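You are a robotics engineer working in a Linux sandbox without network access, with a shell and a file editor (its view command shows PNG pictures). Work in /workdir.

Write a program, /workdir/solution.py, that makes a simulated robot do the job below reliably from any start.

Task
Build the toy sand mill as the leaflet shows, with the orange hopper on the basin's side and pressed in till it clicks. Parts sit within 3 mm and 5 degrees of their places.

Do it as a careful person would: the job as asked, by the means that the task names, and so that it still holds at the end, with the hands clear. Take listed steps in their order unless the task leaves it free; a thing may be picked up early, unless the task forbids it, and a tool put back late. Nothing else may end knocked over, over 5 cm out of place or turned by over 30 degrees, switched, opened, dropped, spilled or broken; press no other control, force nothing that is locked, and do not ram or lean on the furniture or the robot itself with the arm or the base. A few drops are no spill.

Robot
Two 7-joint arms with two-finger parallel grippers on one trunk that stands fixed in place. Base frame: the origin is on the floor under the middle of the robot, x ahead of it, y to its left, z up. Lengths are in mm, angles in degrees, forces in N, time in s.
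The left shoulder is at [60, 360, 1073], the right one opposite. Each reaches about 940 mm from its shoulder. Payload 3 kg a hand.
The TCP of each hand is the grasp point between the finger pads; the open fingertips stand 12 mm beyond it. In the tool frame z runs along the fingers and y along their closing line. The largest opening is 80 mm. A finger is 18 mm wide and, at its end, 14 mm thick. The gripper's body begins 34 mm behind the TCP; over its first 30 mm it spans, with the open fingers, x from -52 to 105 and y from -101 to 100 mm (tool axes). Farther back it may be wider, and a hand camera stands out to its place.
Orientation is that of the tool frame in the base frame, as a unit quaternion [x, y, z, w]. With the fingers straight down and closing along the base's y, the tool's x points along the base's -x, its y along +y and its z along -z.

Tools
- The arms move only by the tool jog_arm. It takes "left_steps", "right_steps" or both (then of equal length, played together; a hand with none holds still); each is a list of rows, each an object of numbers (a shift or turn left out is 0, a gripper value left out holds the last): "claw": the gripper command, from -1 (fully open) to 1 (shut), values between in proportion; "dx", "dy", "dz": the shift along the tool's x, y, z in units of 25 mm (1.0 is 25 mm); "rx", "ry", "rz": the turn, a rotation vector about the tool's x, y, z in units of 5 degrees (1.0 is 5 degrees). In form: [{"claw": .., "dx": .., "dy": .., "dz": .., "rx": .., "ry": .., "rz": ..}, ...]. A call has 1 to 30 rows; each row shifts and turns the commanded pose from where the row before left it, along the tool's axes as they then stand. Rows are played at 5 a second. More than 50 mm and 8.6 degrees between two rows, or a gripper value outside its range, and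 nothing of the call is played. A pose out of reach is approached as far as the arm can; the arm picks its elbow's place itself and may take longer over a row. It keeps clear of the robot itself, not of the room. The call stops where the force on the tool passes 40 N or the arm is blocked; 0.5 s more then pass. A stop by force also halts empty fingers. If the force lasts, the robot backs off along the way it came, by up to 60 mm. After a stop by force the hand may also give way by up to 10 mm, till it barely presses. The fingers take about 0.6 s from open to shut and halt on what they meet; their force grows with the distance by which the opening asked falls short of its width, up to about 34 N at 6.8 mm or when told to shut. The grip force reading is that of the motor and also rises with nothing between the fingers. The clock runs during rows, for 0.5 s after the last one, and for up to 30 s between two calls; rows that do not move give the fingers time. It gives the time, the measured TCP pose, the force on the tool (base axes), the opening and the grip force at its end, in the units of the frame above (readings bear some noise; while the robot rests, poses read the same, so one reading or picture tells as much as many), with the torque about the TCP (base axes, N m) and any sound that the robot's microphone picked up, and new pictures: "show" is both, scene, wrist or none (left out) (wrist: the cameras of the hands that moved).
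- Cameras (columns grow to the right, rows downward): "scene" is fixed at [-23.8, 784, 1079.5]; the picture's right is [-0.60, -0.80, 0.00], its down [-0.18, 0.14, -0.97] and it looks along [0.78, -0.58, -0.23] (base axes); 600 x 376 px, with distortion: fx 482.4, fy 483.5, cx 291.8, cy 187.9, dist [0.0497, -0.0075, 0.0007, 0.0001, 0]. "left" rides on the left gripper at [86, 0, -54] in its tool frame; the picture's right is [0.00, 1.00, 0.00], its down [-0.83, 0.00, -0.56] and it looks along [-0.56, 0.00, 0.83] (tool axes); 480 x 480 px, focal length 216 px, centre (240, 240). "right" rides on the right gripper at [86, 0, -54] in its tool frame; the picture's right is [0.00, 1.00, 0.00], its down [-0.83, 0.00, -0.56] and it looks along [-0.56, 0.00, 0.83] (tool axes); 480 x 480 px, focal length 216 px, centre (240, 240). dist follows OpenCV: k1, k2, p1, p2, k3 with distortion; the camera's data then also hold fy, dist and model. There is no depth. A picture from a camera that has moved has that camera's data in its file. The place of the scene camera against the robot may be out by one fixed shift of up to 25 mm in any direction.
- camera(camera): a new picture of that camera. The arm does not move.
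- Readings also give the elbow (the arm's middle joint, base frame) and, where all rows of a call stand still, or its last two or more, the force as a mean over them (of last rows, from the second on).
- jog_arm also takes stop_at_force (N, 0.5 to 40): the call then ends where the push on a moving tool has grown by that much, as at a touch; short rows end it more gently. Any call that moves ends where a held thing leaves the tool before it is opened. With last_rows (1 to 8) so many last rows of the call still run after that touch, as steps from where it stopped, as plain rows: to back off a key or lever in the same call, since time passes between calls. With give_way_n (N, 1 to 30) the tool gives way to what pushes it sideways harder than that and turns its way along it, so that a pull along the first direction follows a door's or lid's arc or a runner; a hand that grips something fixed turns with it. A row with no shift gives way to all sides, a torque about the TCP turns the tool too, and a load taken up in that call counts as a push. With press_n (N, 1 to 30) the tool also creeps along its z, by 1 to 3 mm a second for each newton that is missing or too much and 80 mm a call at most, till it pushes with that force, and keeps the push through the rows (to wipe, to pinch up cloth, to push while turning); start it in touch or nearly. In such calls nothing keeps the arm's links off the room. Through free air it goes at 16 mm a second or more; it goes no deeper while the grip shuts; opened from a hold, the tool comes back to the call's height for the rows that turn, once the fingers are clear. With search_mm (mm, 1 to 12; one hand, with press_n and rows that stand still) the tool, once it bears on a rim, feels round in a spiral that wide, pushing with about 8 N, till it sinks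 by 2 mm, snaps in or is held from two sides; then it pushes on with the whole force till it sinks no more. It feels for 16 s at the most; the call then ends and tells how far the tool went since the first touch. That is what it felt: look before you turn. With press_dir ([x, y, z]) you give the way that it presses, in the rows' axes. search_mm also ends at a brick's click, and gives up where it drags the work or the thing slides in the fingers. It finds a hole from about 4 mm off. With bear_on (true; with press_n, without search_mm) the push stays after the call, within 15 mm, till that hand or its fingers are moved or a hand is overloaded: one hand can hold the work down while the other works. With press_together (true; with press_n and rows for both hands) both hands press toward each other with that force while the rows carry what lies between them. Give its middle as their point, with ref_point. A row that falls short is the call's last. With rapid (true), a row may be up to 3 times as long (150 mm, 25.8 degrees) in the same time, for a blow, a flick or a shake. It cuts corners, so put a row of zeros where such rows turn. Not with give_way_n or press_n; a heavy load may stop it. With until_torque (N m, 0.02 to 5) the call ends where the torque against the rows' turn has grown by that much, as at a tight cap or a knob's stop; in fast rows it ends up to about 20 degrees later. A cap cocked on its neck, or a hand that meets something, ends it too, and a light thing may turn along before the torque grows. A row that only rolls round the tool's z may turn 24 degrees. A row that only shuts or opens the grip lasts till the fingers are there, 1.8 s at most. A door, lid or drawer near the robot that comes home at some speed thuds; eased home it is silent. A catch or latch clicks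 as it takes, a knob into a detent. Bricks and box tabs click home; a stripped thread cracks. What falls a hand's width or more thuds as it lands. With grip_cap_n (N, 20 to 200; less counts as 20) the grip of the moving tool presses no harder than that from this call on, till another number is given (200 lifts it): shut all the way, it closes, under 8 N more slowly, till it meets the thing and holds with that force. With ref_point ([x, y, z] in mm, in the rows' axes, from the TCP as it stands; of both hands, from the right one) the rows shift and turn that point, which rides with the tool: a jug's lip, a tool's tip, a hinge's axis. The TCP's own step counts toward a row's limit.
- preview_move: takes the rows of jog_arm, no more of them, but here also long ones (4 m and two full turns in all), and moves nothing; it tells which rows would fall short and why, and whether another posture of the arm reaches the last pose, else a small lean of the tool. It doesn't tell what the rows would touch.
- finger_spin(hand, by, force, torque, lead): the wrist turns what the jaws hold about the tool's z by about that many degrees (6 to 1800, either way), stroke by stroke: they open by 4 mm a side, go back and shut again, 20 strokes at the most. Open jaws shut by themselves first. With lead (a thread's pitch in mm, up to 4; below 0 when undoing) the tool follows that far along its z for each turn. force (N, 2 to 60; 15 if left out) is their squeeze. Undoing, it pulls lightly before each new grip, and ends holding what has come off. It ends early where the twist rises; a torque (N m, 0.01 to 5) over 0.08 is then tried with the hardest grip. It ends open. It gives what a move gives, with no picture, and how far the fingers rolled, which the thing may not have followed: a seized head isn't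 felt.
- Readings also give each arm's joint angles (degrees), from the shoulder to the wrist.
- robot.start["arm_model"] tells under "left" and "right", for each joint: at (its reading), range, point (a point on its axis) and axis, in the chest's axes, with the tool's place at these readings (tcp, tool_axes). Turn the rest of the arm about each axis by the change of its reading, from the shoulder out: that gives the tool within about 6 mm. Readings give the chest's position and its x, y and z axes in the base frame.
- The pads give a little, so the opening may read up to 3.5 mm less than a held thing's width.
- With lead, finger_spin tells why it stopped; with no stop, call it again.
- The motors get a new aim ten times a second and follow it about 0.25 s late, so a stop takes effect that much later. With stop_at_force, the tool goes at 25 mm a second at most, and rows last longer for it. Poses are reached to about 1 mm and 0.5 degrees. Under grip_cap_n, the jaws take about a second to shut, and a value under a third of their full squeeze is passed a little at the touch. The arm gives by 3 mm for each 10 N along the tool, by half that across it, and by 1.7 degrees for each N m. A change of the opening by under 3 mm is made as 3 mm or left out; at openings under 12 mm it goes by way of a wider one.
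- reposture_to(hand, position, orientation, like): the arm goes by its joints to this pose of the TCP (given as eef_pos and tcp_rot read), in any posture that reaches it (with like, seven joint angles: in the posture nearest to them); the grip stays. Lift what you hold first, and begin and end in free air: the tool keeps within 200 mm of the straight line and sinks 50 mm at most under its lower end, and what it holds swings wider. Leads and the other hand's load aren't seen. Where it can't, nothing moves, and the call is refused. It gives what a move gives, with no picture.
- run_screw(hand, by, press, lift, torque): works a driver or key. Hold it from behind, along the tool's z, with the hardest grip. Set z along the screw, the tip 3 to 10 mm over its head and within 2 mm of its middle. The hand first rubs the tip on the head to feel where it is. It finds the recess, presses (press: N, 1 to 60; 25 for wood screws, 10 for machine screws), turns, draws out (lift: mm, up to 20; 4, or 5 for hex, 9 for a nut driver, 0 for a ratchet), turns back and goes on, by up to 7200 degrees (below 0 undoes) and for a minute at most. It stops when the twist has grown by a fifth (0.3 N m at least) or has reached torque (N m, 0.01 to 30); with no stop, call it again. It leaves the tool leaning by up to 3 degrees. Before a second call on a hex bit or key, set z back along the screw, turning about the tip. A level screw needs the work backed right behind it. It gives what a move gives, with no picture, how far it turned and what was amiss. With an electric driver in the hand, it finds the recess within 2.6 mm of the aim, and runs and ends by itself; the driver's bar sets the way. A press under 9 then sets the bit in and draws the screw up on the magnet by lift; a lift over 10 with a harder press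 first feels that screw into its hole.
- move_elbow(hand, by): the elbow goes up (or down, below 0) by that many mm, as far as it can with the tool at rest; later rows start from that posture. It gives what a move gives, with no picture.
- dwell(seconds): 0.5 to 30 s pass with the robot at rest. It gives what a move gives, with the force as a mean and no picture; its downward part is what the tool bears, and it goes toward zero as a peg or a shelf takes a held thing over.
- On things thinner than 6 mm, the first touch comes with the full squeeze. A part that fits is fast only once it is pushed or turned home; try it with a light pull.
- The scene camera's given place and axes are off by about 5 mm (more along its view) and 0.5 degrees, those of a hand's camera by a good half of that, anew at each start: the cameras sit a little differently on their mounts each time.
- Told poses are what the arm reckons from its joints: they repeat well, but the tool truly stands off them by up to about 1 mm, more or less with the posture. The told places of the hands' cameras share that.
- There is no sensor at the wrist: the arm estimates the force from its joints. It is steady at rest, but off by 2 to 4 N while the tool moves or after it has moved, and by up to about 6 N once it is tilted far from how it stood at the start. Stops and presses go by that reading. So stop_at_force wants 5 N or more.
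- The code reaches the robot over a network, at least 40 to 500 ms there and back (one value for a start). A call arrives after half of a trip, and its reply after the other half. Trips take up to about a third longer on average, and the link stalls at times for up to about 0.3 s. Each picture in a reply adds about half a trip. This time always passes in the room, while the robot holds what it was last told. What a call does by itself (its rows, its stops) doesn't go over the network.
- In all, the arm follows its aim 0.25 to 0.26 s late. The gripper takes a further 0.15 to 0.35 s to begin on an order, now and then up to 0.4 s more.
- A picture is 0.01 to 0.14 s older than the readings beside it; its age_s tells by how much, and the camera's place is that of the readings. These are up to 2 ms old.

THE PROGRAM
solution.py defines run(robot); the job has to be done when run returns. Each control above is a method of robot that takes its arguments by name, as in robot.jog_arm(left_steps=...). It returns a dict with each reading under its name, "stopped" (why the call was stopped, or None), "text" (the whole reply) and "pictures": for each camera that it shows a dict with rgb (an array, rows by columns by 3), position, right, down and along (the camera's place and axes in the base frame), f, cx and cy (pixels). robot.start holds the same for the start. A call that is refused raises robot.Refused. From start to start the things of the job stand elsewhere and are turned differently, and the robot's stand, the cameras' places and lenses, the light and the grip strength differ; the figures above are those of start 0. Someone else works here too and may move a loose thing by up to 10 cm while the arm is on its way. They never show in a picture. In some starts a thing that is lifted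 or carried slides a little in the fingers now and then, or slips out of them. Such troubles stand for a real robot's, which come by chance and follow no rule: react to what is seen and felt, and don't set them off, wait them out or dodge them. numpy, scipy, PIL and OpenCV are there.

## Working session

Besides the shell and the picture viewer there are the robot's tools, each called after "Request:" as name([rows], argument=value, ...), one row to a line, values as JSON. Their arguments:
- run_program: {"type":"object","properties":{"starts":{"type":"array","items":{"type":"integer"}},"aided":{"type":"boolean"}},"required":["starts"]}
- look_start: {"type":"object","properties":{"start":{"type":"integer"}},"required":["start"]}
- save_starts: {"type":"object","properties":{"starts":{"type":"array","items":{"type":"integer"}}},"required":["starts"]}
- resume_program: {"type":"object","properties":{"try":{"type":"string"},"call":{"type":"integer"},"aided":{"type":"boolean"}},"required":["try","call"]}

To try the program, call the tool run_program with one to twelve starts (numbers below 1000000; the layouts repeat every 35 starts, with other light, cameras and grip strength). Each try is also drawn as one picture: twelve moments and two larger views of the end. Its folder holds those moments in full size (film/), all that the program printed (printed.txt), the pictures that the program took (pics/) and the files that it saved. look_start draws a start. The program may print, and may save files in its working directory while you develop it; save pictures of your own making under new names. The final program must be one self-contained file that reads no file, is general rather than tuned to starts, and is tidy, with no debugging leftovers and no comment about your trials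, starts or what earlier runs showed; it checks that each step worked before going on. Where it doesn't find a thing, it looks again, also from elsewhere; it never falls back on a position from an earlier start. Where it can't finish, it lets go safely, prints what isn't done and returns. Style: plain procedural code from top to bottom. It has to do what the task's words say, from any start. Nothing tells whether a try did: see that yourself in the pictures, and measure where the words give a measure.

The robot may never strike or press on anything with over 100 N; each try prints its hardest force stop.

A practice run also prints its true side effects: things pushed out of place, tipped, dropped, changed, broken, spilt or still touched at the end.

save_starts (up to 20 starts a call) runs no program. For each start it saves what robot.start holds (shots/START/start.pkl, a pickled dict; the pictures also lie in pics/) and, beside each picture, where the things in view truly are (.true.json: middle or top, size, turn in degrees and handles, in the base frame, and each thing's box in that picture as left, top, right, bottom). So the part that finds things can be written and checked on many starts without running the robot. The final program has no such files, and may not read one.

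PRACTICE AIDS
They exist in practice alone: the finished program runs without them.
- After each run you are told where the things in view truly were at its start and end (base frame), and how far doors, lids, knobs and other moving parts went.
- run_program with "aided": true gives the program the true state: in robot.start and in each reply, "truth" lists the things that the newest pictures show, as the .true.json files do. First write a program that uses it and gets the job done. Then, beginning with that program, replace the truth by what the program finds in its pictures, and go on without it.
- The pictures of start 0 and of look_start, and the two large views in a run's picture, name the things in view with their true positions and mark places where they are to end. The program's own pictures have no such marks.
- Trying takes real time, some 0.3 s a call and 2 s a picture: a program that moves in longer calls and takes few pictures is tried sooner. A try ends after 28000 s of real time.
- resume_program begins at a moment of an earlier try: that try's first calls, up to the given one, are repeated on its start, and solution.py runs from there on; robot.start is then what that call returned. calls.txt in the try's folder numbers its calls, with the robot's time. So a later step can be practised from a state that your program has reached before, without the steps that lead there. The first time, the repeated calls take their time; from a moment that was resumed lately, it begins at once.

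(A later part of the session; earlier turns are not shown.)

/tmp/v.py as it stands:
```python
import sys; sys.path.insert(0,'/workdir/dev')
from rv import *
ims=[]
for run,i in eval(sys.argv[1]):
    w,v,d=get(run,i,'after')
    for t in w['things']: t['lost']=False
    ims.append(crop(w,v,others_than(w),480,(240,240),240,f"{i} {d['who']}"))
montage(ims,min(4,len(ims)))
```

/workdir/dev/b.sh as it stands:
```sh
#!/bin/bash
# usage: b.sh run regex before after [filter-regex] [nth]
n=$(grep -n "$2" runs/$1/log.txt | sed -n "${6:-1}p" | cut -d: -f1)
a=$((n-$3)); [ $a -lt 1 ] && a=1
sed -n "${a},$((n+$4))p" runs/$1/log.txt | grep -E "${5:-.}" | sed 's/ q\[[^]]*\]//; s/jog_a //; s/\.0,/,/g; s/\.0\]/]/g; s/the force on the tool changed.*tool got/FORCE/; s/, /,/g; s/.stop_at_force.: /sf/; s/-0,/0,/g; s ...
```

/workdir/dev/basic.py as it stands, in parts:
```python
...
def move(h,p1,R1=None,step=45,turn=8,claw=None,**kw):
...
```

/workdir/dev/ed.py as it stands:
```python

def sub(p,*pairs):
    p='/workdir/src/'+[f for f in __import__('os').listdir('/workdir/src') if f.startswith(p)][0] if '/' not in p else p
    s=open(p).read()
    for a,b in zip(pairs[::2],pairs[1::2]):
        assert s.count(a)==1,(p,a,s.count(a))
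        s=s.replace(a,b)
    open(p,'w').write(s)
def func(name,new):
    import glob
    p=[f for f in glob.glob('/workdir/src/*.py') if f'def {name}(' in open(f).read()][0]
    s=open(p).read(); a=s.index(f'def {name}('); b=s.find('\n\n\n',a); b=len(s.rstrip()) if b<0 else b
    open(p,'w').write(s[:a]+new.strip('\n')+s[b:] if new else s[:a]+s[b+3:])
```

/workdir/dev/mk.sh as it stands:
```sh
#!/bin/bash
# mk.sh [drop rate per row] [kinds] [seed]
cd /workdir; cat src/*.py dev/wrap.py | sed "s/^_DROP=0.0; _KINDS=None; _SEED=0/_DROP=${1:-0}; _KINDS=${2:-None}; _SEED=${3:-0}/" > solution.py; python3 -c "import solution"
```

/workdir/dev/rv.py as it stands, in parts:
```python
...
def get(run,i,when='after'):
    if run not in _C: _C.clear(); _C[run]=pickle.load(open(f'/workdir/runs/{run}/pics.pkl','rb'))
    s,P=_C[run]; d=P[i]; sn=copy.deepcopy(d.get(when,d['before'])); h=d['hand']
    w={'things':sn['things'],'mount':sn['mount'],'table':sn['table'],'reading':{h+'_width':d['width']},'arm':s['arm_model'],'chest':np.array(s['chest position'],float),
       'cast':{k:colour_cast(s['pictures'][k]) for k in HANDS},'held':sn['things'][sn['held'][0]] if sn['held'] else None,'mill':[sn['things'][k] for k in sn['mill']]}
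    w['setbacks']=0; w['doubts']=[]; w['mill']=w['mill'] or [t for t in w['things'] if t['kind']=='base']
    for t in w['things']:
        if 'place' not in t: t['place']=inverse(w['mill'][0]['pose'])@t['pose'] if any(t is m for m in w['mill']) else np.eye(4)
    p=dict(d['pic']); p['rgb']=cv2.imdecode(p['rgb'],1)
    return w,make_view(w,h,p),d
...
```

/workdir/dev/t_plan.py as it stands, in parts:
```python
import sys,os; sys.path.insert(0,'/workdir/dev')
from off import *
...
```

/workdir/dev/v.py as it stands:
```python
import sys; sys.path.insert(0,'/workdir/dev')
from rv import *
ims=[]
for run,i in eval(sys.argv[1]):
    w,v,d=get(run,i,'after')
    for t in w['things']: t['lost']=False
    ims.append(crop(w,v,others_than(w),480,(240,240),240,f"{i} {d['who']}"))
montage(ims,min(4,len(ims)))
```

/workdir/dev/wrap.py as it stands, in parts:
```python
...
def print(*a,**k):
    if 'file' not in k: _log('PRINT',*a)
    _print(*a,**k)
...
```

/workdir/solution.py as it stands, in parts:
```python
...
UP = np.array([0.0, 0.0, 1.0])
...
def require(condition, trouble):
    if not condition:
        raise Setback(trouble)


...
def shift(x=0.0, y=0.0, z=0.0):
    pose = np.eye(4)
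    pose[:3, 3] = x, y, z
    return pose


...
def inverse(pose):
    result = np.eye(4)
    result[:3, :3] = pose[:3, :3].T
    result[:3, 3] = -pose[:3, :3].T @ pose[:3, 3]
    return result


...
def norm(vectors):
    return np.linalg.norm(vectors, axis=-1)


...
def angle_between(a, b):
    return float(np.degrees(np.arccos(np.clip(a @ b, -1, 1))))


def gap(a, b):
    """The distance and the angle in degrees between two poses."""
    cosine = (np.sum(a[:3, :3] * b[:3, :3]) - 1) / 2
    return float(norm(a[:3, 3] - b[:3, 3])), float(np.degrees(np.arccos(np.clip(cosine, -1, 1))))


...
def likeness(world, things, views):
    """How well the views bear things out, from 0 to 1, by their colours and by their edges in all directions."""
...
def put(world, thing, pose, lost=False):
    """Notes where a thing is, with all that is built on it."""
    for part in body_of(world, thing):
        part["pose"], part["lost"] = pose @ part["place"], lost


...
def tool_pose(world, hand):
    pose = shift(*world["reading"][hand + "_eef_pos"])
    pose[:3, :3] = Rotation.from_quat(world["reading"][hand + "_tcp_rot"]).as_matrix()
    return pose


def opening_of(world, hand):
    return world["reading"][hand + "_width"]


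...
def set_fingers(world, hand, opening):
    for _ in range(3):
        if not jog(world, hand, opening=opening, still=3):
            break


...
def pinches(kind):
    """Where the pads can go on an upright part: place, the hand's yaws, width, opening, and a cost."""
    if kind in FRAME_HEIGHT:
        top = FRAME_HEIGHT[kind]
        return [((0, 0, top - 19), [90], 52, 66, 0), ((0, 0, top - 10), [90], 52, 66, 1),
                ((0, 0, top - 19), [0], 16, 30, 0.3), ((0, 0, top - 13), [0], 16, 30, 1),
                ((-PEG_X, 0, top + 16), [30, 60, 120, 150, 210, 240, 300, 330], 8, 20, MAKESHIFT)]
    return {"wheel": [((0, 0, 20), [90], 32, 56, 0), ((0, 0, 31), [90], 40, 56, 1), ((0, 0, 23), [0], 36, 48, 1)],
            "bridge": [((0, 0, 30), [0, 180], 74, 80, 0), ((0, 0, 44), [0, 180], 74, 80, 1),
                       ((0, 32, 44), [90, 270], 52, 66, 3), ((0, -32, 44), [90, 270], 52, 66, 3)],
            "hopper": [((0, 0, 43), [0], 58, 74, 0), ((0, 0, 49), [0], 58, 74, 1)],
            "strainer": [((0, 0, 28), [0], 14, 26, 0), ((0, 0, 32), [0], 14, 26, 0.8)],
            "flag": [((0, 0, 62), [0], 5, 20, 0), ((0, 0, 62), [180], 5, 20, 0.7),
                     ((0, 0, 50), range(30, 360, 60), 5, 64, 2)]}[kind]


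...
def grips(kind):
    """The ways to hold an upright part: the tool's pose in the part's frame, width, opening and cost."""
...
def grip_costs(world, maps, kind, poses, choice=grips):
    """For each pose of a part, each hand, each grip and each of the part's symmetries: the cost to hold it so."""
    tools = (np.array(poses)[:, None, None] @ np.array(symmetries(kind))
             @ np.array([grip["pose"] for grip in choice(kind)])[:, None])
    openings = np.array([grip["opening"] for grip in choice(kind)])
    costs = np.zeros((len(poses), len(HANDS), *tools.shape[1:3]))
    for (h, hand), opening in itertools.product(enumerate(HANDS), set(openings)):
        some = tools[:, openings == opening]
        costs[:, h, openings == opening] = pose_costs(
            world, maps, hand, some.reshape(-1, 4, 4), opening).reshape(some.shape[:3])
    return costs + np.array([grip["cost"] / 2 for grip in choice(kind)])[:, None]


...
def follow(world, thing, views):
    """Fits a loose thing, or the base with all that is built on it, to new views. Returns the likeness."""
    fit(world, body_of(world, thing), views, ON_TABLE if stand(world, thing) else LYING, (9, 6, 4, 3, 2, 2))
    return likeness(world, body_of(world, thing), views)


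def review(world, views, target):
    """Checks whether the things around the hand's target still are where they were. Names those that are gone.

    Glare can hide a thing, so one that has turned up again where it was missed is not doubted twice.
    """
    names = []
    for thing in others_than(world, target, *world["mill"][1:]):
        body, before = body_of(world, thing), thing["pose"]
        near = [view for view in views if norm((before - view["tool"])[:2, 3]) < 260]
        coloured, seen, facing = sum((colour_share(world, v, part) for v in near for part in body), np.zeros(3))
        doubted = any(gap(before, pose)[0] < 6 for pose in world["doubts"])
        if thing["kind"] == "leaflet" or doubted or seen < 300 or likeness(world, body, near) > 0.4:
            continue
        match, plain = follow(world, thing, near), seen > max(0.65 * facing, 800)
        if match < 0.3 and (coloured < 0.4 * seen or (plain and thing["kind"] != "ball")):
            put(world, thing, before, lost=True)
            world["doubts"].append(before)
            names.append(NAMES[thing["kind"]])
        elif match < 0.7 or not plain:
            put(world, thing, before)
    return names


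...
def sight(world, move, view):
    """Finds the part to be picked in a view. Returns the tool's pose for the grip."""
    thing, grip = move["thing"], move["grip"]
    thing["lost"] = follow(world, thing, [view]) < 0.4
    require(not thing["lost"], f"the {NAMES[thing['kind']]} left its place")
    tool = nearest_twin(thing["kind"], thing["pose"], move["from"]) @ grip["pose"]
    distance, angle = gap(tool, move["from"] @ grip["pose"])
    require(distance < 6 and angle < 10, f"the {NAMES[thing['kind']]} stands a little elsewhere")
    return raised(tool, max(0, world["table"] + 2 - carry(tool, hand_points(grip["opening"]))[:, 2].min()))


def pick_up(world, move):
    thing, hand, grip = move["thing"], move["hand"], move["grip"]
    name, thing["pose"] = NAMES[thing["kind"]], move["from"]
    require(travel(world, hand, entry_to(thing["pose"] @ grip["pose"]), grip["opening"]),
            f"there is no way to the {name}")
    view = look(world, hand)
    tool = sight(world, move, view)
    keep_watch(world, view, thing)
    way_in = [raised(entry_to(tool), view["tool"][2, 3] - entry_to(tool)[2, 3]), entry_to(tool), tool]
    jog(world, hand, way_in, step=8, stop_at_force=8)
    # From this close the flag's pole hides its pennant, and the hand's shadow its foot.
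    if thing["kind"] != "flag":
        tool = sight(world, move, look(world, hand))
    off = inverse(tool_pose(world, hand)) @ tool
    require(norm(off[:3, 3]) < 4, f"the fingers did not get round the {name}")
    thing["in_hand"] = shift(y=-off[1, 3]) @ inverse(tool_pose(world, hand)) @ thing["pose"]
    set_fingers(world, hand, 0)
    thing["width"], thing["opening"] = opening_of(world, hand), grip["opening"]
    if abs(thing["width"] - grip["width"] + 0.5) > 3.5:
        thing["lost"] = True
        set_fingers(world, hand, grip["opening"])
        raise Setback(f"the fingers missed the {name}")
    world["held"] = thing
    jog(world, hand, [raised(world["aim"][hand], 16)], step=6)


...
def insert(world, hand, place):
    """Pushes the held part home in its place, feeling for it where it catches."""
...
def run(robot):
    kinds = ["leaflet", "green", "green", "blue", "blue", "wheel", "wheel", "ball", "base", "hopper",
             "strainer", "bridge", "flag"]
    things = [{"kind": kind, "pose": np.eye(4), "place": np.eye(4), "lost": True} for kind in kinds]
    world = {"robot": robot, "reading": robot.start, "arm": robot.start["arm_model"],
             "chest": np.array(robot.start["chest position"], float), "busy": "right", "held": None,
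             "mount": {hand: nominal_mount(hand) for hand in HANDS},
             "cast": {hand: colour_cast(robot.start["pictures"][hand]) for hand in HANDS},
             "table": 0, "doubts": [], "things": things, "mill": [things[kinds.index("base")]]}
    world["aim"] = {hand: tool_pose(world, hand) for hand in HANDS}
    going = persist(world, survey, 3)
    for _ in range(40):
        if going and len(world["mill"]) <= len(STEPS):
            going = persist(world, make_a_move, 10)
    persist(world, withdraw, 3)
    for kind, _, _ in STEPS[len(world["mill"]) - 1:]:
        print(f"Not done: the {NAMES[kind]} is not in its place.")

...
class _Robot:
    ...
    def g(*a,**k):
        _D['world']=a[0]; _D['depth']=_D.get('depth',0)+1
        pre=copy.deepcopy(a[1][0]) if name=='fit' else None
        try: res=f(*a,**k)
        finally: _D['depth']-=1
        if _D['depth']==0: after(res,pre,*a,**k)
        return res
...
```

Request:
run_program(starts=[20,21,22,23,24,25,26,27], aided=true)

```text
start 20: the program ran to its end; ended at 978 s after 538 calls; force stops 0; side effects: none; picture: runs/016_start20/film.png
truly, at the start (base frame, mm): yellow mill base middle [608.0, 8.0, 745.0], turned -127.0 degrees; blue side frame middle [832.0, 191.0, 768.0], turned 160.0 degrees; blue side frame middle [468.0, 133.0, 768.0], turned -143.0 degrees; red paddle wheel middle [827.0, 400.0, 767.0], turned -175.0 degrees; green side frame middle [710.0, -329.0, 780.0], turned 36.0 degrees; green side frame middle [690.0, -153.0, 780.0], turned -26.0 degrees; red paddle wheel middle [529.0, -188.0, 767.0], turned 136.0 degrees; white bridge middle [672.0, 186.0, 759.0], turned 53.0 degrees; purple strainer middle [573.0, -300.0, 750.0], turned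 60.0 degrees; pink flag middle [493.0, 321.0, 776.0], turned -143.0 degrees; orange hopper middle [802.0, -102.0, 760.0], turned 147.0 degrees
truly, at the end (base frame, mm): yellow mill base middle [607.0, 9.0, 745.0], turned -126.0 degrees; blue side frame middle [602.0, 51.0, 782.0], turned 54.0 degrees; blue side frame middle [650.0, 17.0, 782.0], turned -126.0 degrees; red paddle wheel middle [626.0, 33.0, 798.0], turned -126.0 degrees; green side frame middle [602.0, 51.0, 854.0], turned 54.0 degrees; green side frame middle [649.0, 17.0, 854.0], turned 54.0 degrees; red paddle wheel middle [627.0, 34.0, 882.0], turned -125.0 degrees; white bridge middle [628.0, 37.0, 917.0], turned -125.0 degrees; purple strainer middle [614.0, 16.0, 991.0], turned 92.0 degrees; pink flag middle [641.0, 56.0, 975.0], turned -125.0 degrees; orange hopper middle [613.0, 16.0, 957.0], turned 142.0 degrees
Setback: the fingers missed the paddle wheel
Setback: the fingers missed the paddle wheel
Setback: the fingers missed the paddle wheel
Setback: the fingers missed the paddle wheel
Setback: the fingers missed the paddle wheel
Setback: the paddle wheel slipped out of the fingers
Setback: the fingers missed the paddle wheel
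Setback: the paddle wheel left its place

start 21: the program ran to its end; ended at 800 s after 404 calls; force stops 0; side effects: none; picture: runs/016_start21/film.png
truly, at the start (base frame, mm): yellow mill base middle [550.0, -94.0, 755.0], turned -97.0 degrees; blue side frame middle [576.0, 207.0, 778.0], turned 86.0 degrees; blue side frame middle [791.0, -88.0, 778.0], turned -118.0 degrees; red paddle wheel middle [795.0, 358.0, 777.0], turned -163.0 degrees; green side frame middle [650.0, -285.0, 790.0], turned -175.0 degrees; green side frame middle [623.0, 130.0, 790.0], turned -35.0 degrees; red paddle wheel middle [557.0, -275.0, 777.0], turned -114.0 degrees; white bridge middle [772.0, 198.0, 769.0], turned 71.0 degrees; purple strainer middle [672.0, -121.0, 760.0], turned 177.0 degrees; pink flag middle [544.0, 102.0, 786.0], turned -171.0 degrees; orange hopper middle [878.0, -68.0, 770.0], turned 26.0 degrees
truly, at the end (base frame, mm): yellow mill base middle [550.0, -94.0, 755.0], turned -97.0 degrees; blue side frame middle [525.0, -59.0, 792.0], turned 83.0 degrees; blue side frame middle [583.0, -66.0, 792.0], turned -97.0 degrees; red paddle wheel middle [554.0, -62.0, 808.0], turned -97.0 degrees; green side frame middle [525.0, -60.0, 864.0], turned -97.0 degrees; green side frame middle [583.0, -67.0, 864.0], turned -97.0 degrees; red paddle wheel middle [554.0, -63.0, 892.0], turned -96.0 degrees; white bridge middle [554.0, -60.0, 927.0], turned -97.0 degrees; purple strainer middle [552.0, -85.0, 1001.0], turned -179.0 degrees; pink flag middle [558.0, -38.0, 985.0], turned -97.0 degrees; orange hopper middle [551.0, -85.0, 967.0], turned 30.0 degrees
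Setback: the paddle wheel left its place
Setback: the purple strainer left its place
Setback: the purple strainer left its place
Setback: the purple strainer left its place
Setback: the purple strainer left its place
Setback: the purple strainer left its place
Setback: the purple strainer left its place

start 22: the program ran to its end; ended at 510 s after 284 calls; force stops 0; side effects: none; picture: runs/016_start22/film.png
truly, at the start (base frame, mm): yellow mill base middle [704.0, 192.0, 744.0], turned 134.0 degrees; blue side frame middle [524.0, 587.0, 767.0], turned -124.0 degrees; blue side frame middle [793.0, 64.0, 767.0], turned 6.0 degrees; red paddle wheel middle [698.0, 367.0, 765.0], turned -43.0 degrees; green side frame middle [502.0, 59.0, 779.0], turned -31.0 degrees; green side frame middle [674.0, -38.0, 779.0], turned 28.0 degrees; red paddle wheel middle [646.0, -156.0, 765.0], turned -148.0 degrees; white bridge middle [529.0, 229.0, 757.0], turned 166.0 degrees; purple strainer middle [694.0, -276.0, 748.0], turned 149.0 degrees; pink flag middle [510.0, 328.0, 774.0], turned -152.0 degrees; orange hopper middle [812.0, 0.0, 758.0], turned 32.0 degrees; tennis ball middle [893.0, -154.0, 768.0], turned 126.0 degrees; black trinket dish middle [893.0, -154.0, 741.0], turned -54.0 degrees
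truly, at the end (base frame, mm): yellow mill base middle [703.0, 191.0, 744.0], turned 134.0 degrees; blue side frame middle [704.0, 148.0, 781.0], turned -47.0 degrees; blue side frame middle [746.0, 188.0, 781.0], turned -47.0 degrees; red paddle wheel middle [725.0, 168.0, 797.0], turned -46.0 degrees; green side frame middle [704.0, 148.0, 853.0], turned -47.0 degrees; green side frame middle [746.0, 188.0, 853.0], turned -47.0 degrees; red paddle wheel middle [725.0, 167.0, 881.0], turned 134.0 degrees; white bridge middle [727.0, 166.0, 915.0], turned 134.0 degrees; purple strainer middle [711.0, 184.0, 990.0], turned 33.0 degrees; pink flag middle [744.0, 150.0, 973.0], turned 133.0 degrees; orange hopper middle [710.0, 184.0, 956.0], turned 32.0 degrees

start 23: the program ran to its end; ended at 576 s after 291 calls; force stops 0; side effects: none; picture: runs/016_start23/film.png
truly, at the start (base frame, mm): yellow mill base middle [651.0, 346.0, 761.0], turned -172.0 degrees; blue side frame middle [464.0, 472.0, 784.0], turned -52.0 degrees; blue side frame middle [573.0, 205.0, 784.0], turned -29.0 degrees; red paddle wheel middle [577.0, 666.0, 782.0], turned 178.0 degrees; green side frame middle [529.0, 69.0, 796.0], turned 165.0 degrees; green side frame middle [674.0, 214.0, 796.0], turned 79.0 degrees; red paddle wheel middle [653.0, -100.0, 782.0], turned 159.0 degrees; white bridge middle [637.0, 539.0, 774.0], turned 25.0 degrees; purple strainer middle [637.0, 106.0, 765.0], turned -90.0 degrees; pink flag middle [425.0, 581.0, 791.0], turned 143.0 degrees; orange hopper middle [782.0, 226.0, 775.0], turned 176.0 degrees; tennis ball middle [848.0, 12.0, 785.0], turned 115.0 degrees; black trinket dish middle [848.0, 12.0, 758.0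], turned -65.0 degrees
truly, at the end (base frame, mm): yellow mill base middle [652.0, 346.0, 761.0], turned -172.0 degrees; blue side frame middle [679.0, 379.0, 798.0], turned 9.0 degrees; blue side frame middle [687.0, 322.0, 798.0], turned -171.0 degrees; red paddle wheel middle [683.0, 349.0, 898.0], turned 8.0 degrees; green side frame middle [688.0, 321.0, 870.0], turned -171.0 degrees; green side frame middle [680.0, 378.0, 870.0], turned 9.0 degrees; red paddle wheel middle [683.0, 350.0, 814.0], turned -172.0 degrees; white bridge middle [687.0, 350.0, 932.0], turned -172.0 degrees; purple strainer middle [662.0, 347.0, 1007.0], turned -90.0 degrees; pink flag middle [710.0, 353.0, 990.0], turned -170.0 degrees; orange hopper middle [662.0, 347.0, 973.0], turned 180.0 degrees

start 24: the program ran to its end; ended at 617 s after 309 calls; force stops 0; side effects: none; picture: runs/016_start24/film.png
truly, at the start (base frame, mm): yellow mill base middle [704.0, 108.0, 750.0], turned -78.0 degrees; blue side frame middle [839.0, 37.0, 773.0], turned 79.0 degrees; blue side frame middle [856.0, 178.0, 773.0], turned 14.0 degrees; red paddle wheel middle [582.0, 284.0, 771.0], turned -57.0 degrees; green side frame middle [567.0, 24.0, 785.0], turned 125.0 degrees; green side frame middle [560.0, -121.0, 785.0], turned -168.0 degrees; red paddle wheel middle [567.0, -291.0, 771.0], turned 68.0 degrees; white bridge middle [805.0, 276.0, 763.0], turned 107.0 degrees; purple strainer middle [663.0, -87.0, 754.0], turned -120.0 degrees; pink flag middle [705.0, 453.0, 780.0], turned -108.0 degrees; orange hopper middle [779.0, -66.0, 764.0], turned 28.0 degrees; tennis ball middle [772.0, -204.0, 774.0], turned 98.0 degrees; black trinket dish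 middle [772.0, -204.0, 747.0], turned -82.0 degrees
truly, at the end (base frame, mm): yellow mill base middle [706.0, 108.0, 750.0], turned -78.0 degrees; blue side frame middle [671.0, 132.0, 787.0], turned 102.0 degrees; blue side frame middle [728.0, 144.0, 787.0], turned -78.0 degrees; red paddle wheel middle [700.0, 138.0, 803.0], turned -78.0 degrees; green side frame middle [671.0, 133.0, 859.0], turned 102.0 degrees; green side frame middle [728.0, 144.0, 859.0], turned -78.0 degrees; red paddle wheel middle [699.0, 139.0, 887.0], turned -78.0 degrees; white bridge middle [699.0, 141.0, 921.0], turned -78.0 degrees; purple strainer middle [705.0, 118.0, 995.0], turned -114.0 degrees; pink flag middle [694.0, 164.0, 979.0], turned -78.0 degrees; orange hopper middle [704.0, 117.0, 961.0], turned 95.0 degrees

start 25: the program ran to its end; ended at 866 s after 503 calls; force stops 0; side effects: none; picture: runs/016_start25/film.png
truly, at the start (base frame, mm): yellow mill base middle [721.0, 71.0, 751.0], turned -76.0 degrees; blue side frame middle [600.0, 231.0, 774.0], turned -160.0 degrees; blue side frame middle [746.0, 373.0, 774.0], turned -22.0 degrees; red paddle wheel middle [785.0, 462.0, 772.0], turned 7.0 degrees; green side frame middle [801.0, -339.0, 786.0], turned 78.0 degrees; green side frame middle [654.0, -225.0, 786.0], turned 116.0 degrees; red paddle wheel middle [547.0, -310.0, 772.0], turned -58.0 degrees; white bridge middle [836.0, 239.0, 764.0], turned 47.0 degrees; purple strainer middle [674.0, -79.0, 755.0], turned 137.0 degrees; pink flag middle [872.0, 345.0, 781.0], turned -58.0 degrees; orange hopper middle [854.0, -11.0, 765.0], turned -171.0 degrees; tennis ball middle [805.0, -177.0, 775.0], turned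 48.0 degrees; black trinket dish middle [805.0, -177.0, 748.0], turned -132.0 degrees; sand mill leaflet middle [1017.0, 81.0, 871.0], turned -94.0 degrees
truly, at the end (base frame, mm): yellow mill base middle [721.0, 70.0, 751.0], turned -76.0 degrees; blue side frame middle [742.0, 108.0, 788.0], turned -76.0 degrees; blue side frame middle [686.0, 94.0, 788.0], turned -76.0 degrees; red paddle wheel middle [581.0, 50.0, 772.0], turned 88.0 degrees; green side frame middle [741.0, 108.0, 860.0], turned 104.0 degrees; green side frame middle [686.0, 93.0, 860.0], turned 104.0 degrees; red paddle wheel middle [713.0, 101.0, 804.0], turned 104.0 degrees; white bridge middle [836.0, 239.0, 764.0], turned 47.0 degrees; purple strainer middle [674.0, -79.0, 755.0], turned 137.0 degrees; pink flag middle [872.0, 345.0, 781.0], turned -58.0 degrees; orange hopper middle [854.0, -11.0, 765.0], turned -171.0 degrees
Setback: the fingers missed the paddle wheel
Setback: the fingers missed the paddle wheel
Setback: the fingers missed the paddle wheel
Setback: the fingers missed the paddle wheel
Setback: the fingers missed the paddle wheel
Setback: the fingers missed the paddle wheel
Setback: the fingers missed the paddle wheel
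Setback: the fingers missed the paddle wheel
Setback: the fingers missed the paddle wheel
Setback: the fingers missed the paddle wheel
Setback: the fingers missed the paddle wheel
Setback: the fingers missed the paddle wheel
Setback: the fingers missed the paddle wheel
Setback: the fingers missed the paddle wheel
Setback: the fingers missed the paddle wheel
Setback: the fingers missed the paddle wheel
Setback: the fingers missed the paddle wheel
Not done: the paddle wheel is not in its place.
Not done: the white bridge is not in its place.
Not done: the orange hopper is not in its place.
Not done: the purple strainer is not in its place.
Not done: the flag is not in its place.

start 26: the program ran to its end; ended at 891 s after 506 calls; force stops 0; side effects: none; picture: runs/016_start26/film.png
truly, at the start (base frame, mm): yellow mill base middle [710.0, 55.0, 756.0], turned 7.0 degrees; blue side frame middle [594.0, 118.0, 779.0], turned 15.0 degrees; blue side frame middle [507.0, -24.0, 779.0], turned 170.0 degrees; red paddle wheel middle [533.0, 238.0, 777.0], turned -46.0 degrees; green side frame middle [645.0, -183.0, 791.0], turned 139.0 degrees; green side frame middle [775.0, -245.0, 791.0], turned 81.0 degrees; red paddle wheel middle [678.0, -320.0, 777.0], turned 175.0 degrees; white bridge middle [684.0, 195.0, 769.0], turned -158.0 degrees; purple strainer middle [781.0, -86.0, 760.0], turned 115.0 degrees; pink flag middle [467.0, 379.0, 786.0], turned 170.0 degrees; orange hopper middle [532.0, -103.0, 770.0], turned -4.0 degrees
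truly, at the end (base frame, mm): yellow mill base middle [711.0, 56.0, 756.0], turned 6.0 degrees; blue side frame middle [683.0, 24.0, 793.0], turned 6.0 degrees; blue side frame middle [676.0, 81.0, 793.0], turned -174.0 degrees; red paddle wheel middle [679.0, 53.0, 893.0], turned -174.0 degrees; green side frame middle [683.0, 23.0, 865.0], turned -174.0 degrees; green side frame middle [677.0, 81.0, 865.0], turned 6.0 degrees; red paddle wheel middle [680.0, 53.0, 809.0], turned -174.0 degrees; white bridge middle [677.0, 52.0, 927.0], turned 6.0 degrees; purple strainer middle [702.0, 55.0, 1001.0], turned 103.0 degrees; pink flag middle [655.0, 49.0, 985.0], turned 6.0 degrees; orange hopper middle [702.0, 54.0, 967.0], turned -10.0 degrees
Setback: the fingers missed the paddle wheel
Setback: the fingers missed the paddle wheel
Setback: the fingers missed the paddle wheel
Setback: the fingers missed the paddle wheel
Setback: the fingers missed the paddle wheel
Setback: the fingers missed the paddle wheel
Setback: the fingers missed the paddle wheel

start 27: the program ran to its end; ended at 755 s after 351 calls; force stops 0; side effects: none; picture: runs/016_start27/film.png
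truly, at the start (base frame, mm): yellow mill base middle [771.0, -166.0, 762.0], turned 166.0 degrees; blue side frame middle [943.0, 324.0, 785.0], turned -64.0 degrees; blue side frame middle [623.0, -43.0, 785.0], turned 104.0 degrees; red paddle wheel middle [849.0, 32.0, 783.0], turned -116.0 degrees; green side frame middle [515.0, -164.0, 797.0], turned -61.0 degrees; green side frame middle [656.0, -245.0, 797.0], turned -1.0 degrees; red paddle wheel middle [520.0, -275.0, 783.0], turned -168.0 degrees; white bridge middle [771.0, 212.0, 775.0], turned 36.0 degrees; purple strainer middle [695.0, -356.0, 766.0], turned 88.0 degrees; pink flag middle [596.0, 170.0, 792.0], turned -168.0 degrees; orange hopper middle [671.0, 35.0, 776.0], turned 110.0 degrees
truly, at the end (base frame, mm): yellow mill base middle [770.0, -165.0, 762.0], turned 167.0 degrees; blue side frame middle [808.0, -144.0, 799.0], turned 166.0 degrees; blue side frame middle [795.0, -200.0, 799.0], turned 167.0 degrees; red paddle wheel middle [802.0, -172.0, 899.0], turned 167.0 degrees; green side frame middle [795.0, -201.0, 871.0], turned -13.0 degrees; green side frame middle [809.0, -144.0, 871.0], turned -14.0 degrees; red paddle wheel middle [801.0, -172.0, 815.0], turned -13.0 degrees; white bridge middle [805.0, -173.0, 933.0], turned 167.0 degrees; purple strainer middle [781.0, -167.0, 1007.0], turned 84.0 degrees; pink flag middle [827.0, -178.0, 991.0], turned 167.0 degrees; orange hopper middle [781.0, -167.0, 973.0], turned 106.0 degrees
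```

```bash
cd /workdir && for r in 20 25 26; do grep -B3 "fingers missed" runs/016_start$r/log.txt | grep "set_fingers<pick" | grep -o " w[0-9.]* g[0-9.]*" | tr '\n' ' '; echo; done; grep PLAN runs/016_start25/log.txt | cut -c1-170 | head -30; bash dev/b.sh 016_start25 "fingers missed" 12 1
```

```text
 w25.4 g34.8  w56.4 g0.0  w25.7 g34.9  w55.8 g0.0  w26.0 g34.8  w55.8 g0.3  w25.7 g34.7  w55.8 g0.0  w25.4 g34.9  w56.4 g0.0  w25.4 g35.0  w56.4 g0.1 
 w25.1 g35.9  w56.2 g0.1  w25.4 g36.1  w56.4 g0.1  w25.1 g35.9  w56.2 g0.1  w25.4 g36.1  w56.4 g0.1  w25.7 g36.3  w55.6 g0.1  w25.4 g36.0  w56.4 g0.1  w25.1 g36.0  w56.2 g0.1  w25.4 g36.0  w55.6 g0.0  w25.7 g36.0  w55.6 g0.1  w25.7 g35.8  w55.6 g0.1  w25.4 g36.0  w56.4 g0.0  w25.9 g36.4  w55.9 g0.0  w25.4 g36.1  w56.4 g0.1  w25.9 g36.2  w55.9 g0.1  w25.9 g36.3  w55.9 g0.1  w25.9 g35.8  w55.9 g0.1  w24.8 g36.0  w55.9 g0.1 
 w25.2 g45.1  w56.2 g0.1  w26.9 g45.0  w55.9 g0.0  w25.4 g45.7  w56.4 g0.1  w25.9 g45.0  w55.9 g0.0  w25.9 g45.1  w55.9 g0.0  w26.2 g45.0  w56.2 g0.0  w25.7 g45.2  w55.7 g0.0 
PLAN blue mid [599.7, 231.1, 773.9] yaw -159.5 tilt 0.0 left width 52 lean 0 cost 0.0 to [741.3, 107.8, 752.2] yaw -76.2 tilt 0.0 True
PLAN blue mid [745.7, 372.2, 773.9] yaw 157.6 tilt 0.0 left width 52 lean 0 cost 0.6 to [685.0, 93.8, 753.1] yaw -76.3 tilt 0.1 True
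PLAN wheel mid [785.3, 460.9, 772.0] yaw 6.7 tilt 0.0 left width 32 lean 0 cost 1.0 to [713.4, 100.1, 804.9] yaw -75.9 tilt 0.1 True
PLAN wheel mid [777.7, 459.7, 772.0] yaw 6.6 tilt 0.0 left width 32 lean 0 cost 1.0 to [713.4, 100.1, 804.9] yaw -75.9 tilt 0.1 True
PLAN wheel mid [803.3, 463.1, 772.0] yaw -173.6 tilt 0.0 left width 32 lean 0 cost 1.0 to [713.4, 100.1, 804.9] yaw -75.9 tilt 0.1 True
PLAN wheel mid [804.0, 464.6, 772.0] yaw -172.6 tilt 0.0 left width 32 lean 0 cost 1.0 to [713.4, 100.1, 804.9] yaw -75.9 tilt 0.1 True
PLAN wheel mid [812.3, 466.0, 772.0] yaw -172.7 tilt 0.0 left width 32 lean 0 cost 1.0 to [713.4, 100.1, 804.9] yaw -75.9 tilt 0.1 True
PLAN wheel mid [826.0, 468.8, 772.0] yaw 7.1 tilt 0.0 left width 32 lean 0 cost 1.0 to [713.4, 100.1, 804.9] yaw -75.9 tilt 0.1 True
PLAN wheel mid [834.2, 470.2, 772.0] yaw -173.1 tilt 0.0 left width 32 lean 0 cost 1.1 to [713.4, 100.1, 804.9] yaw -75.9 tilt 0.1 True
PLAN wheel mid [545.9, -311.2, 772.0] yaw -58.0 tilt 0.0 right width 40 lean 15 cost 1.9 to [713.4, 100.1, 804.9] yaw -75.9 tilt 0.1 True
PLAN green mid [800.6, -340.5, 785.9] yaw -101.3 tilt 0.0 right width 52 lean 15 cost 0.3 to [742.6, 106.8, 813.2] yaw -75.9 tilt 0.0 True
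PLAN green mid [653.3, -225.6, 785.9] yaw -64.2 tilt 0.0 right width 52 lean 0 cost 0.2 to [685.2, 92.2, 813.6] yaw -76.1 tilt 0.0 True
PLAN wheel mid [853.8, 472.5, 772.0] yaw -173.1 tilt 0.0 left width 36 lean 60 cost 5.0 to [580.0, 15.0, 772.0] yaw 90.0 tilt 0.0 False
PLAN wheel mid [580.7, 13.7, 772.0] yaw -90.2 tilt 60.0 left width 32 lean 0 cost 1.0 to [713.6, 99.5, 888.9] yaw -75.8 tilt 0.0 True
PLAN wheel mid [580.4, -10.0, 772.0] yaw -90.1 tilt 0.0 left width 32 lean 0 cost 1.0 to [713.6, 99.5, 888.9] yaw -75.8 tilt 0.0 True
PLAN wheel mid [581.1, 22.2, 772.0] yaw 90.0 tilt 0.0 left width 32 lean 0 cost 1.0 to [713.6, 99.5, 888.9] yaw -75.8 tilt 0.0 True
PLAN wheel mid [580.7, 45.0, 772.0] yaw 89.7 tilt 0.0 left width 32 lean 0 cost 1.0 to [713.6, 99.5, 888.9] yaw -75.8 tilt 0.0 True
PLAN wheel mid [580.4, 34.0, 772.0] yaw -90.5 tilt 0.0 left width 32 lean 0 cost 1.0 to [713.6, 99.5, 888.9] yaw -75.8 tilt 0.0 True
PLAN wheel mid [580.6, 43.0, 772.0] yaw -90.6 tilt 0.0 left width 32 lean 0 cost 1.0 to [713.6, 99.5, 888.9] yaw -75.8 tilt 0.0 True
PLAN wheel mid [580.4, 51.7, 772.0] yaw -90.8 tilt 0.0 left width 32 lean 0 cost 1.0 to [713.6, 99.5, 888.9] yaw -75.8 tilt 0.0 True
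PLAN wheel mid [580.2, 41.1, 772.0] yaw -91.0 tilt 0.0 left width 32 lean 0 cost 1.0 to [713.6, 99.5, 888.9] yaw -75.8 tilt 0.0 True
PLAN wheel mid [581.0, 66.1, 772.0] yaw -91.6 tilt 0.0 left width 32 lean 0 cost 1.0 to [713.6, 99.5, 888.9] yaw -75.8 tilt 0.0 True
PLAN wheel mid [580.2, 57.8, 772.0] yaw -91.7 tilt 0.0 left width 32 lean 0 cost 1.0 to [713.6, 99.5, 888.9] yaw -75.8 tilt 0.0 True
97 repos l travel<pick_up  t177.1 p[740.8,205.9,845.2] F[-0.1,-1.3,-1.9] w55.9 g0.1  
98 l travel<pick_up  t180.5 p[775.6,329.6,845.3] F[-0.67,-0.09,-0.62] w55.9 g0.0  
99 repos l travel<pick_up  t181.7 p[775.4,329.3,845.6] F[-0.1,-0.4,-1.8] w55.9 g0.1  
100 l travel<pick_up  t185.0 p[785.1,460.9,845.7] F[-0.73,-0.4,-0.84] w55.9 g0.1  
101 repos l travel<pick_up  t186.2 p[785.5,461.1,845.6] F[-0.1,-0.2,-0.8] w55.9 g0.0  
102 PIC 23 left pick_up<make_a_move
     fit follow sight 1 wheel mid [785.1,461.2,772.4] yaw 6.7 tilt 0.0 moved [-0.2,0.3,0.5] [0,0,0] like 0.93 | true [785,462,772] yaw 7.0 tilt 0 z [738,806]
103 l pick_up<make_a_move {sf8} t189.3 p[785.2,461.4,793] F[-0.2,-0.8,0.2] w55.9 g0.2  
104 PIC 24 left pick_up<make_a_move
     fit follow sight 1 wheel mid [784.9,461.4,772.5] yaw 6.6 tilt 0.0 moved [-0.1,0.2,0.5] [0,0,-0.1] like 0.85 | true [785,462,772] yaw 7.0 tilt 0 z [738,806]
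105 l set_fingers<pick_up  t191.0 p[785.2,461.5,792.8] F[-0.18,-0.82,0.18] w25.1 g35.9  
106 l set_fingers<pick_up  t192.5 p[785.2,461.5,792.9] F[-0.17,-0.81,0.08] w56.2 g0.1  
PRINT Setback: the fingers missed the paddle wheel
107 l travel<look_around  t193.9 p[784.9,461.4,869.3] F[-1.1,0.3,-1.2] w56.2 g0.1  
```

```bash
cd /workdir && bash dev/b.sh 016_start21 "strainer left" 8 40 "PIC|fit|hunt|PRINT|PLAN" | cut -c1-200
```

```text
PLAN strainer mid [672.6,-120.7,759.7] yaw 1.5 tilt 0.0 right width 14 lean 30 cost 2.6 to [550.9,-84.9,983.4] yaw -97.0 tilt 0.1 True
248 PIC 59 right pick_up<make_a_move
     fit follow sight 1 strainer mid [672.4,-121.3,759.8] yaw 121.5 tilt 0.0 moved [-0.2,-0.7,0] [0,0,0] like 0.78 | true [672,-121,760] yaw 177.0 tilt 0 z [743,777]
250 PIC 60 right pick_up<make_a_move
     fit follow sight 1 strainer mid [672.1,-121,759.5] yaw 119.6 tilt 0.0 moved [-0.3,0.3,-0.2] [0,0,-1.9] like 0.32 | true [672,-121,760] yaw 177.0 tilt 0 z [743,777]
PRINT Setback: the purple strainer left its place
256 PIC 61 right look_around<find_again
259 PIC 62 right look_around<find_again
263 PIC 63 right look_around<find_again
     hunt strainer mid [672.1,-120.9,760.6] yaw 118.4 tilt 0.5 0.97 | true [672,-121,760] yaw 177.0 tilt 0 z [743,777]
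PLAN strainer mid [672.1,-120.9,759.7] yaw 118.4 tilt 0.0 right width 14 lean 30 cost 2.6 to [550.9,-84.9,983.4] yaw -97.0 tilt 0.1 True
267 PIC 64 right pick_up<make_a_move
     fit follow sight 1 strainer mid [672.2,-121.1,760.1] yaw 118.2 tilt 0.0 moved [0.1,-0.2,0.4] [0,0,-0.1] like 0.74 | true [672,-121,760] yaw 177.0 tilt 0 z [743,777]
269 PIC 65 right pick_up<make_a_move
     fit follow sight 1 strainer mid [672.1,-121.1,759.3] yaw 118.0 tilt 0.0 moved [-0.1,0,-0.4] [0,0,-0.2] like 0.26 | true [672,-121,760] yaw 177.0 tilt 0 z [743,777]
PRINT Setback: the purple strainer left its place
274 PIC 66 right look_around<find_again
277 PIC 67 right look_around<find_again
280 PIC 68 right look_around<find_again
     hunt strainer mid [672.3,-120.6,760.9] yaw 115.9 tilt 0.7 0.93 | true [672,-121,760] yaw 177.0 tilt 0 z [743,777]
PLAN strainer mid [672.3,-120.6,759.7] yaw 115.9 tilt 0.0 right width 14 lean 30 cost 2.6 to [550.9,-84.9,983.4] yaw -97.0 tilt 0.1 True
```

```bash
cd /workdir && for r in runs/01[3-6]_*; do python3 - $r <<'E'
import sys,re
L=open(sys.argv[1]+'/log.txt').read().split('\n'); out=[]; cur=None
for l in L:
    if l.startswith('PLAN'):
        m=re.search(r'width (\d+) lean (\d+)',l); cur=(m.group(1),m.group(2)) if l.startswith('PLAN wheel') else None; got=False; held=False
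    elif cur and 'set_fingers<pick_up' in l and not got:
        got=True; out.append(f"{cur[0]}/{cur[1]}:"+re.search(r' w([\d.]+)',l).group(1))
    elif cur and 'slipped' in l: out.append('SLIP')
print(sys.argv[1][5:],' '.join(out[:10]))
E
done; export OMP_NUM_THREADS=1; python3 dev/v.py "[('016_start21',59),('016_start21',60),('016_start25',24),('016_start22',25)]"
```

```text
013_start12 32/0:32.4 32/0:33.9
013_start9 32/0:33.0 32/0:33.3
014_start12 32/0:33.0 32/0:32.7
014_start13 32/0:32.7 32/0:31.8
014_start15 32/0:33.8 32/0:33.1
014_start16 32/0:32.5 32/0:33.1
015_start12 32/0:32.4 32/0:32.7
015_start15 32/0:32.8 SLIP 40/0:39.2 32/0:32.8
015_start17 32/0:32.8 32/0:32.8
015_start18 32/0:33.3 32/0:32.6
015_start19 32/0:33.2 32/0:33.2
016_start20 32/0:25.4 32/0:25.7 32/0:26.0 32/0:32.2 32/0:25.7 32/0:25.4 40/30:40.0 SLIP 40/30:40.6 32/0:25.4
016_start21 32/0:33.4 32/0:33.2
016_start22 32/0:31.9 32/0:32.2
016_start23 32/0:32.8 32/0:32.8
016_start24 32/0:32.8 40/15:39.2
016_start25 32/0:25.1 32/0:25.4 32/0:25.1 32/0:25.4 32/0:25.7 32/0:25.4 32/0:25.1 40/15:39.4 36/60:35.9 32/0:25.4
016_start26 32/0:25.2 32/0:26.9 32/0:25.4 32/0:25.9 32/0:25.9 32/0:32.4 32/0:26.2 32/0:25.7 32/0:32.4
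016_start27 40/0:39.2 40/30:39.6 32/0:32.8
```

View /workdir/pics/m.png

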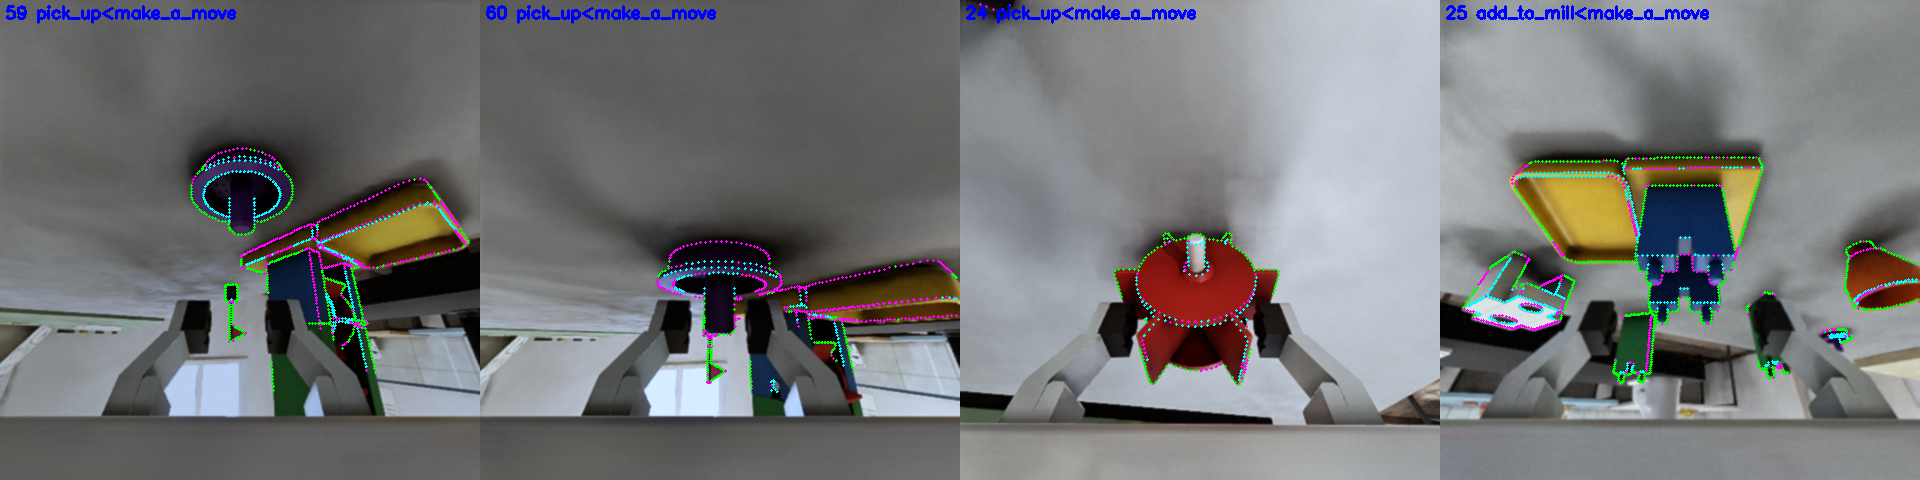

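```bash
cd /workdir && export OMP_NUM_THREADS=1 OPENBLAS_NUM_THREADS=1 && cat > /tmp/e.py <<'E'
import sys; sys.path.insert(0,'/workdir/dev')
from ed import *
sub('50','((0, 0, 20), [90], 32, 56, 0)','((0, 0, 15), [90], 27, 56, 0)',
'''    return costs + np.array([grip["cost"] / 2 for grip in choice(kind)])[:, None]''',
'''    misses = [sum((miss is grip) + (miss["width"] == grip["width"]) for miss in world["misses"])
              for grip in choice(kind)]
    return costs + np.add(misses, [grip["cost"] / 2 for grip in choice(kind)])[:, None]''')
sub('60','''def review(world, views, target):
    """Checks whether the things around the hand's target still are where they were. Names those that are gone.

    Glare can hide a thing, so one that has turned up again where it was missed is not doubted twice.
    """
''','''def doubted(world, pose):
    """Glare or shadow can hide a thing, so one that has turned up again where it was missed is trusted."""
    return any(gap(pose, other)[0] < 6 for other in world["doubts"])


def review(world, views, target):
    """Checks whether the things around the hand's target still are where they were. Names those that are gone."""
''','''        doubted = any(gap(before, pose)[0] < 6 for pose in world["doubts"])
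        if thing["kind"] == "leaflet" or doubted or seen < 300 or likeness(world, body, near) > 0.4:''',
'''        if thing["kind"] == "leaflet" or doubted(world, before) or seen < 300 or likeness(world, body, near) > 0.4:''',
'''    thing, grip = move["thing"], move["grip"]
    thing["lost"] = follow(world, thing, [view]) < 0.4
''','''    thing, grip, before = move["thing"], move["grip"], move["thing"]["pose"]
    match = follow(world, thing, [view])
    if match < 0.4:
        put(world, thing, before, lost=not doubted(world, before) or match < 0.2 - 0.05 * world["setbacks"])
        world["doubts"].append(before)
''',
'''    require(norm(off[:3, 3]) < 4, f"the fingers did not get round the {name}")
    thing["in_hand"] = shift(y=-off[1, 3]) @ inverse(tool_pose(world, hand)) @ thing["pose"]
    set_fingers(world, hand, 0)
    thing["width"], thing["opening"] = opening_of(world, hand), grip["opening"]
    if abs(thing["width"] - grip["width"] + 0.5) > 3.5:
        thing["lost"] = True
''','''    thing["in_hand"] = shift(y=-off[1, 3]) @ inverse(tool_pose(world, hand)) @ thing["pose"]
    if norm(off[:3, 3]) < 4:
        set_fingers(world, hand, 0)
    thing["width"], thing["opening"] = opening_of(world, hand), grip["opening"]
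    if abs(thing["width"] - grip["width"] + 0.5) > 3.5:
        thing["lost"] = True
        world["misses"].append(grip)
''',
'''"table": 0, "doubts": [], "things"''','''"table": 0, "doubts": [], "misses": [], "things"''')
E
python3 /tmp/e.py; sed -i "s/w\['doubts'\]=\[\];/w['doubts']=[]; w['misses']=[];/" dev/rv.py; cat dev/t_plan.py; bash dev/mk.sh 0; python3 -c "
from solution import *
print([(g['width'],round(angle_between(g['pose'][:3,2],-UP))) for g in grips('wheel')])"
```

```text
import sys,os; sys.path.insert(0,'/workdir/dev')
from off import *
_route=route
def route(world,maps,h,goal,pts):
    world['reading']={h+'_joint angles':postures(world,h,[world['aim'][h]])[0][0]}
    r=_route(world,maps,h,goal,pts)
    if r is not None:
        q=postures(world,h,r)[0]
        if len(q)>1 and np.abs(np.diff(q,axis=0)).max()>25: print('jump',np.abs(np.diff(q,axis=0)).max(axis=0).round())
    return r
def sim(world,name):
    world['mill']=[t for t in world['things'] if t['kind']=='base']
    out=name+' '; t0=time.time(); worst=0; n=0
    park={h:hand_pose([350,SIDE[h]*480,1100],0) for h in HANDS}; world['aim']=dict(park)
    while len(world['mill'])<11 and n<25:
        n+=1
        try: m=next_move(world)
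        except Setback as e: out+=' FAIL '+str(e); break
        th=m['thing']; h=m['hand']; g=m['grip']; kind=th['kind']
        o=f"{kind[:3]}:{h[0]}{g['width']}/{angle_between(g['pose'][:3,2],-UP):.0f}/{m['cost']:.1f}"
        r=route(world,relief(world,world['things']),h,raised(m['from']@g['pose'],30),hand_points(g['opening']))
        if r is None: o+='!R1'
        world['aim'][h]=raised(m['from']@g['pose'],16)
        maps=relief(world,others_than(world,th))
        tools=[m['to']@tw@g['pose'] for tw in symmetries(kind)]
        tool=tools[np.argmin(pose_costs(world,maps,h,tools,g['opening']))]
        r=route(world,maps,h,raised(tool,25),np.vstack([hand_points(g['opening']),carry(inverse(g['pose']),shape(kind)['cloud'])]))
        if r is None: o+='!R2'
        world['aim']=dict(park); world['aim'][h]=raised(tool,50)
        th['pose']=m['to']
        if m['final']: world['mill'].append(th)
        out+=(o+(' ' if m['final'] else '> ')) if (m['cost']>1.5 or '!' in o) else '.'
    print(out,n,round(time.time()-t0),flush=True)
def make(st):
    import json
    s=pickle.load(open(f'/workdir/shots/{st}/start.pkl','rb'))
    truth={}
    for f in glob.glob(f'/workdir/shots/{st}/**/*.true.json',recursive=True):
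        j=json.load(open(f)); j=j if isinstance(j,list) else j.get('things',j)
        for t in j: truth[(t['name'],tuple(t['centre']))]=t
    T=true_things(truth.values())
    w={'arm':s['arm_model'],'chest':np.array(s['chest position'],float),'things':T,'table':min(t['foot_top_z'][0] for t in truth.values())}
    fn=f'/workdir/shots/{st}/extra.pkl'
    if not os.path.exists(fn):
        w.update(reading=s,mount={h:nominal_mount(h) for h in HANDS},cast={h:colour_cast(s['pictures'][h]) for h in HANDS})
        V=[make_view(w,h,s['pictures'][h]) for h in HANDS]; E=[]
        for k in ('leaflet','ball'):
            if not any(t['kind']==k for t in T):
                th={'kind':k,'pose':np.eye(4),'lost':True}; hunt(w,th,V)
                if not th['lost']: E.append(th)
                else: print(st,'no',k)
        pickle.dump(E,open(fn,'wb'))
    T+=[{**t,'place':np.eye(4)} for t in pickle.load(open(fn,'rb'))]; w['mill']=[t for t in T if t['kind']=='base']; w['setbacks']=0; w['held']=None
    w['tabletop']=ConvexHull([t['pose'][:2,3] for t in T]).equations
    return w
if __name__=='__main__':
  for st in sys.argv[1:]:
    w=make(st); n=len([t for t in w['things'] if t['kind'] not in('ball','leaflet')])
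    if n<11: print(st,'only',n); continue
    sim(w,st)
[(27, 0), (40, 60), (40, 45), (40, 30), (40, 15), (40, 0), (40, 15), (40, 30), (40, 45), (40, 60), (36, 60), (36, 45), (36, 30), (36, 15), (36, 0), (36, 15), (36, 30), (36, 45), (36, 60)]
```

```bash
cd /workdir && sed -i "s/w\['setbacks'\]=0; w\['held'\]=None/w['setbacks']=0; w['held']=None; w['misses']=[]; w['doubts']=[]/" dev/t_plan.py && cat dev/events.py | head -30; ls runs/016_start25
```

```text
"""list jumps of loose things and slides in hand from logged truth"""
import sys; sys.path.insert(0,'/workdir/dev')
from off import *
for run in sys.argv[1:]:
    s,P=pickle.load(open(f'{run}/pics.pkl','rb')); known=[]; out=[]; prev=None
    for i,d in enumerate(P):
        p=d['pic']; told=shift(*p['position']); told[:3,:3]=np.c_[p['right'],p['down'],p['along']]; tool=told@inverse(nominal_mount(d['hand']))
        T=[t for t in d['truth'] or [] if t['name'] in TNAMES]
        sn=d['before']
        if sn['held']:
            th=sn['things'][sn['held'][0]]; c=[t for t in T if TNAMES[t['name']]==th['kind']]
            if c:
                t=min(c,key=lambda t:norm(t['centre']-tool[:3,3])); rel=carry(inverse(tool),t['centre'])
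                ref=prev if prev is not None else carry(th['in_hand'],shape(th['kind'])['middle'])
                if norm(rel-ref)>2.5: out.append(f"pic{i} slide {th['kind']} {(rel-ref).round(1)} tilt {t['tilt']}")
                prev=rel
        else: prev=None
        if i<8: continue
        for k,th in enumerate(sn['things']):
            if k in sn['held'] or th['lost'] or th['kind'] in('leaflet',): continue
            c=[t for t in T if TNAMES[t['name']]==th['kind']]
            same=[o for o in sn['things'] if o['kind']==th['kind']]
            for t in c:
                ds=[norm(t['centre']-middle_of(o)) if not any(o is sn['things'][h] for h in sn['held']) else max(0,norm(t['centre']-tool[:3,3])-60) for o in same]
                if min(ds)>6 and same[int(np.argmin(ds))] is th and (k,tuple(t['centre'])) not in known:
                    known.append((k,tuple(t['centre']))); out.append(f"pic{i} {d['who']} off {th['kind']} {middle_of(th).round()}->{t['centre']} yaw {bearing(th['pose'][:3,0]):.0f}->{t['yaw']} tilt {t['tilt']} tool {tool[:3,3].round()}")
    print(run.split('/')[-1],*out,sep='\n  ')
calls.txt
film
film.png
log.txt
pics
pics.pkl
printed.txt
solution.py
```

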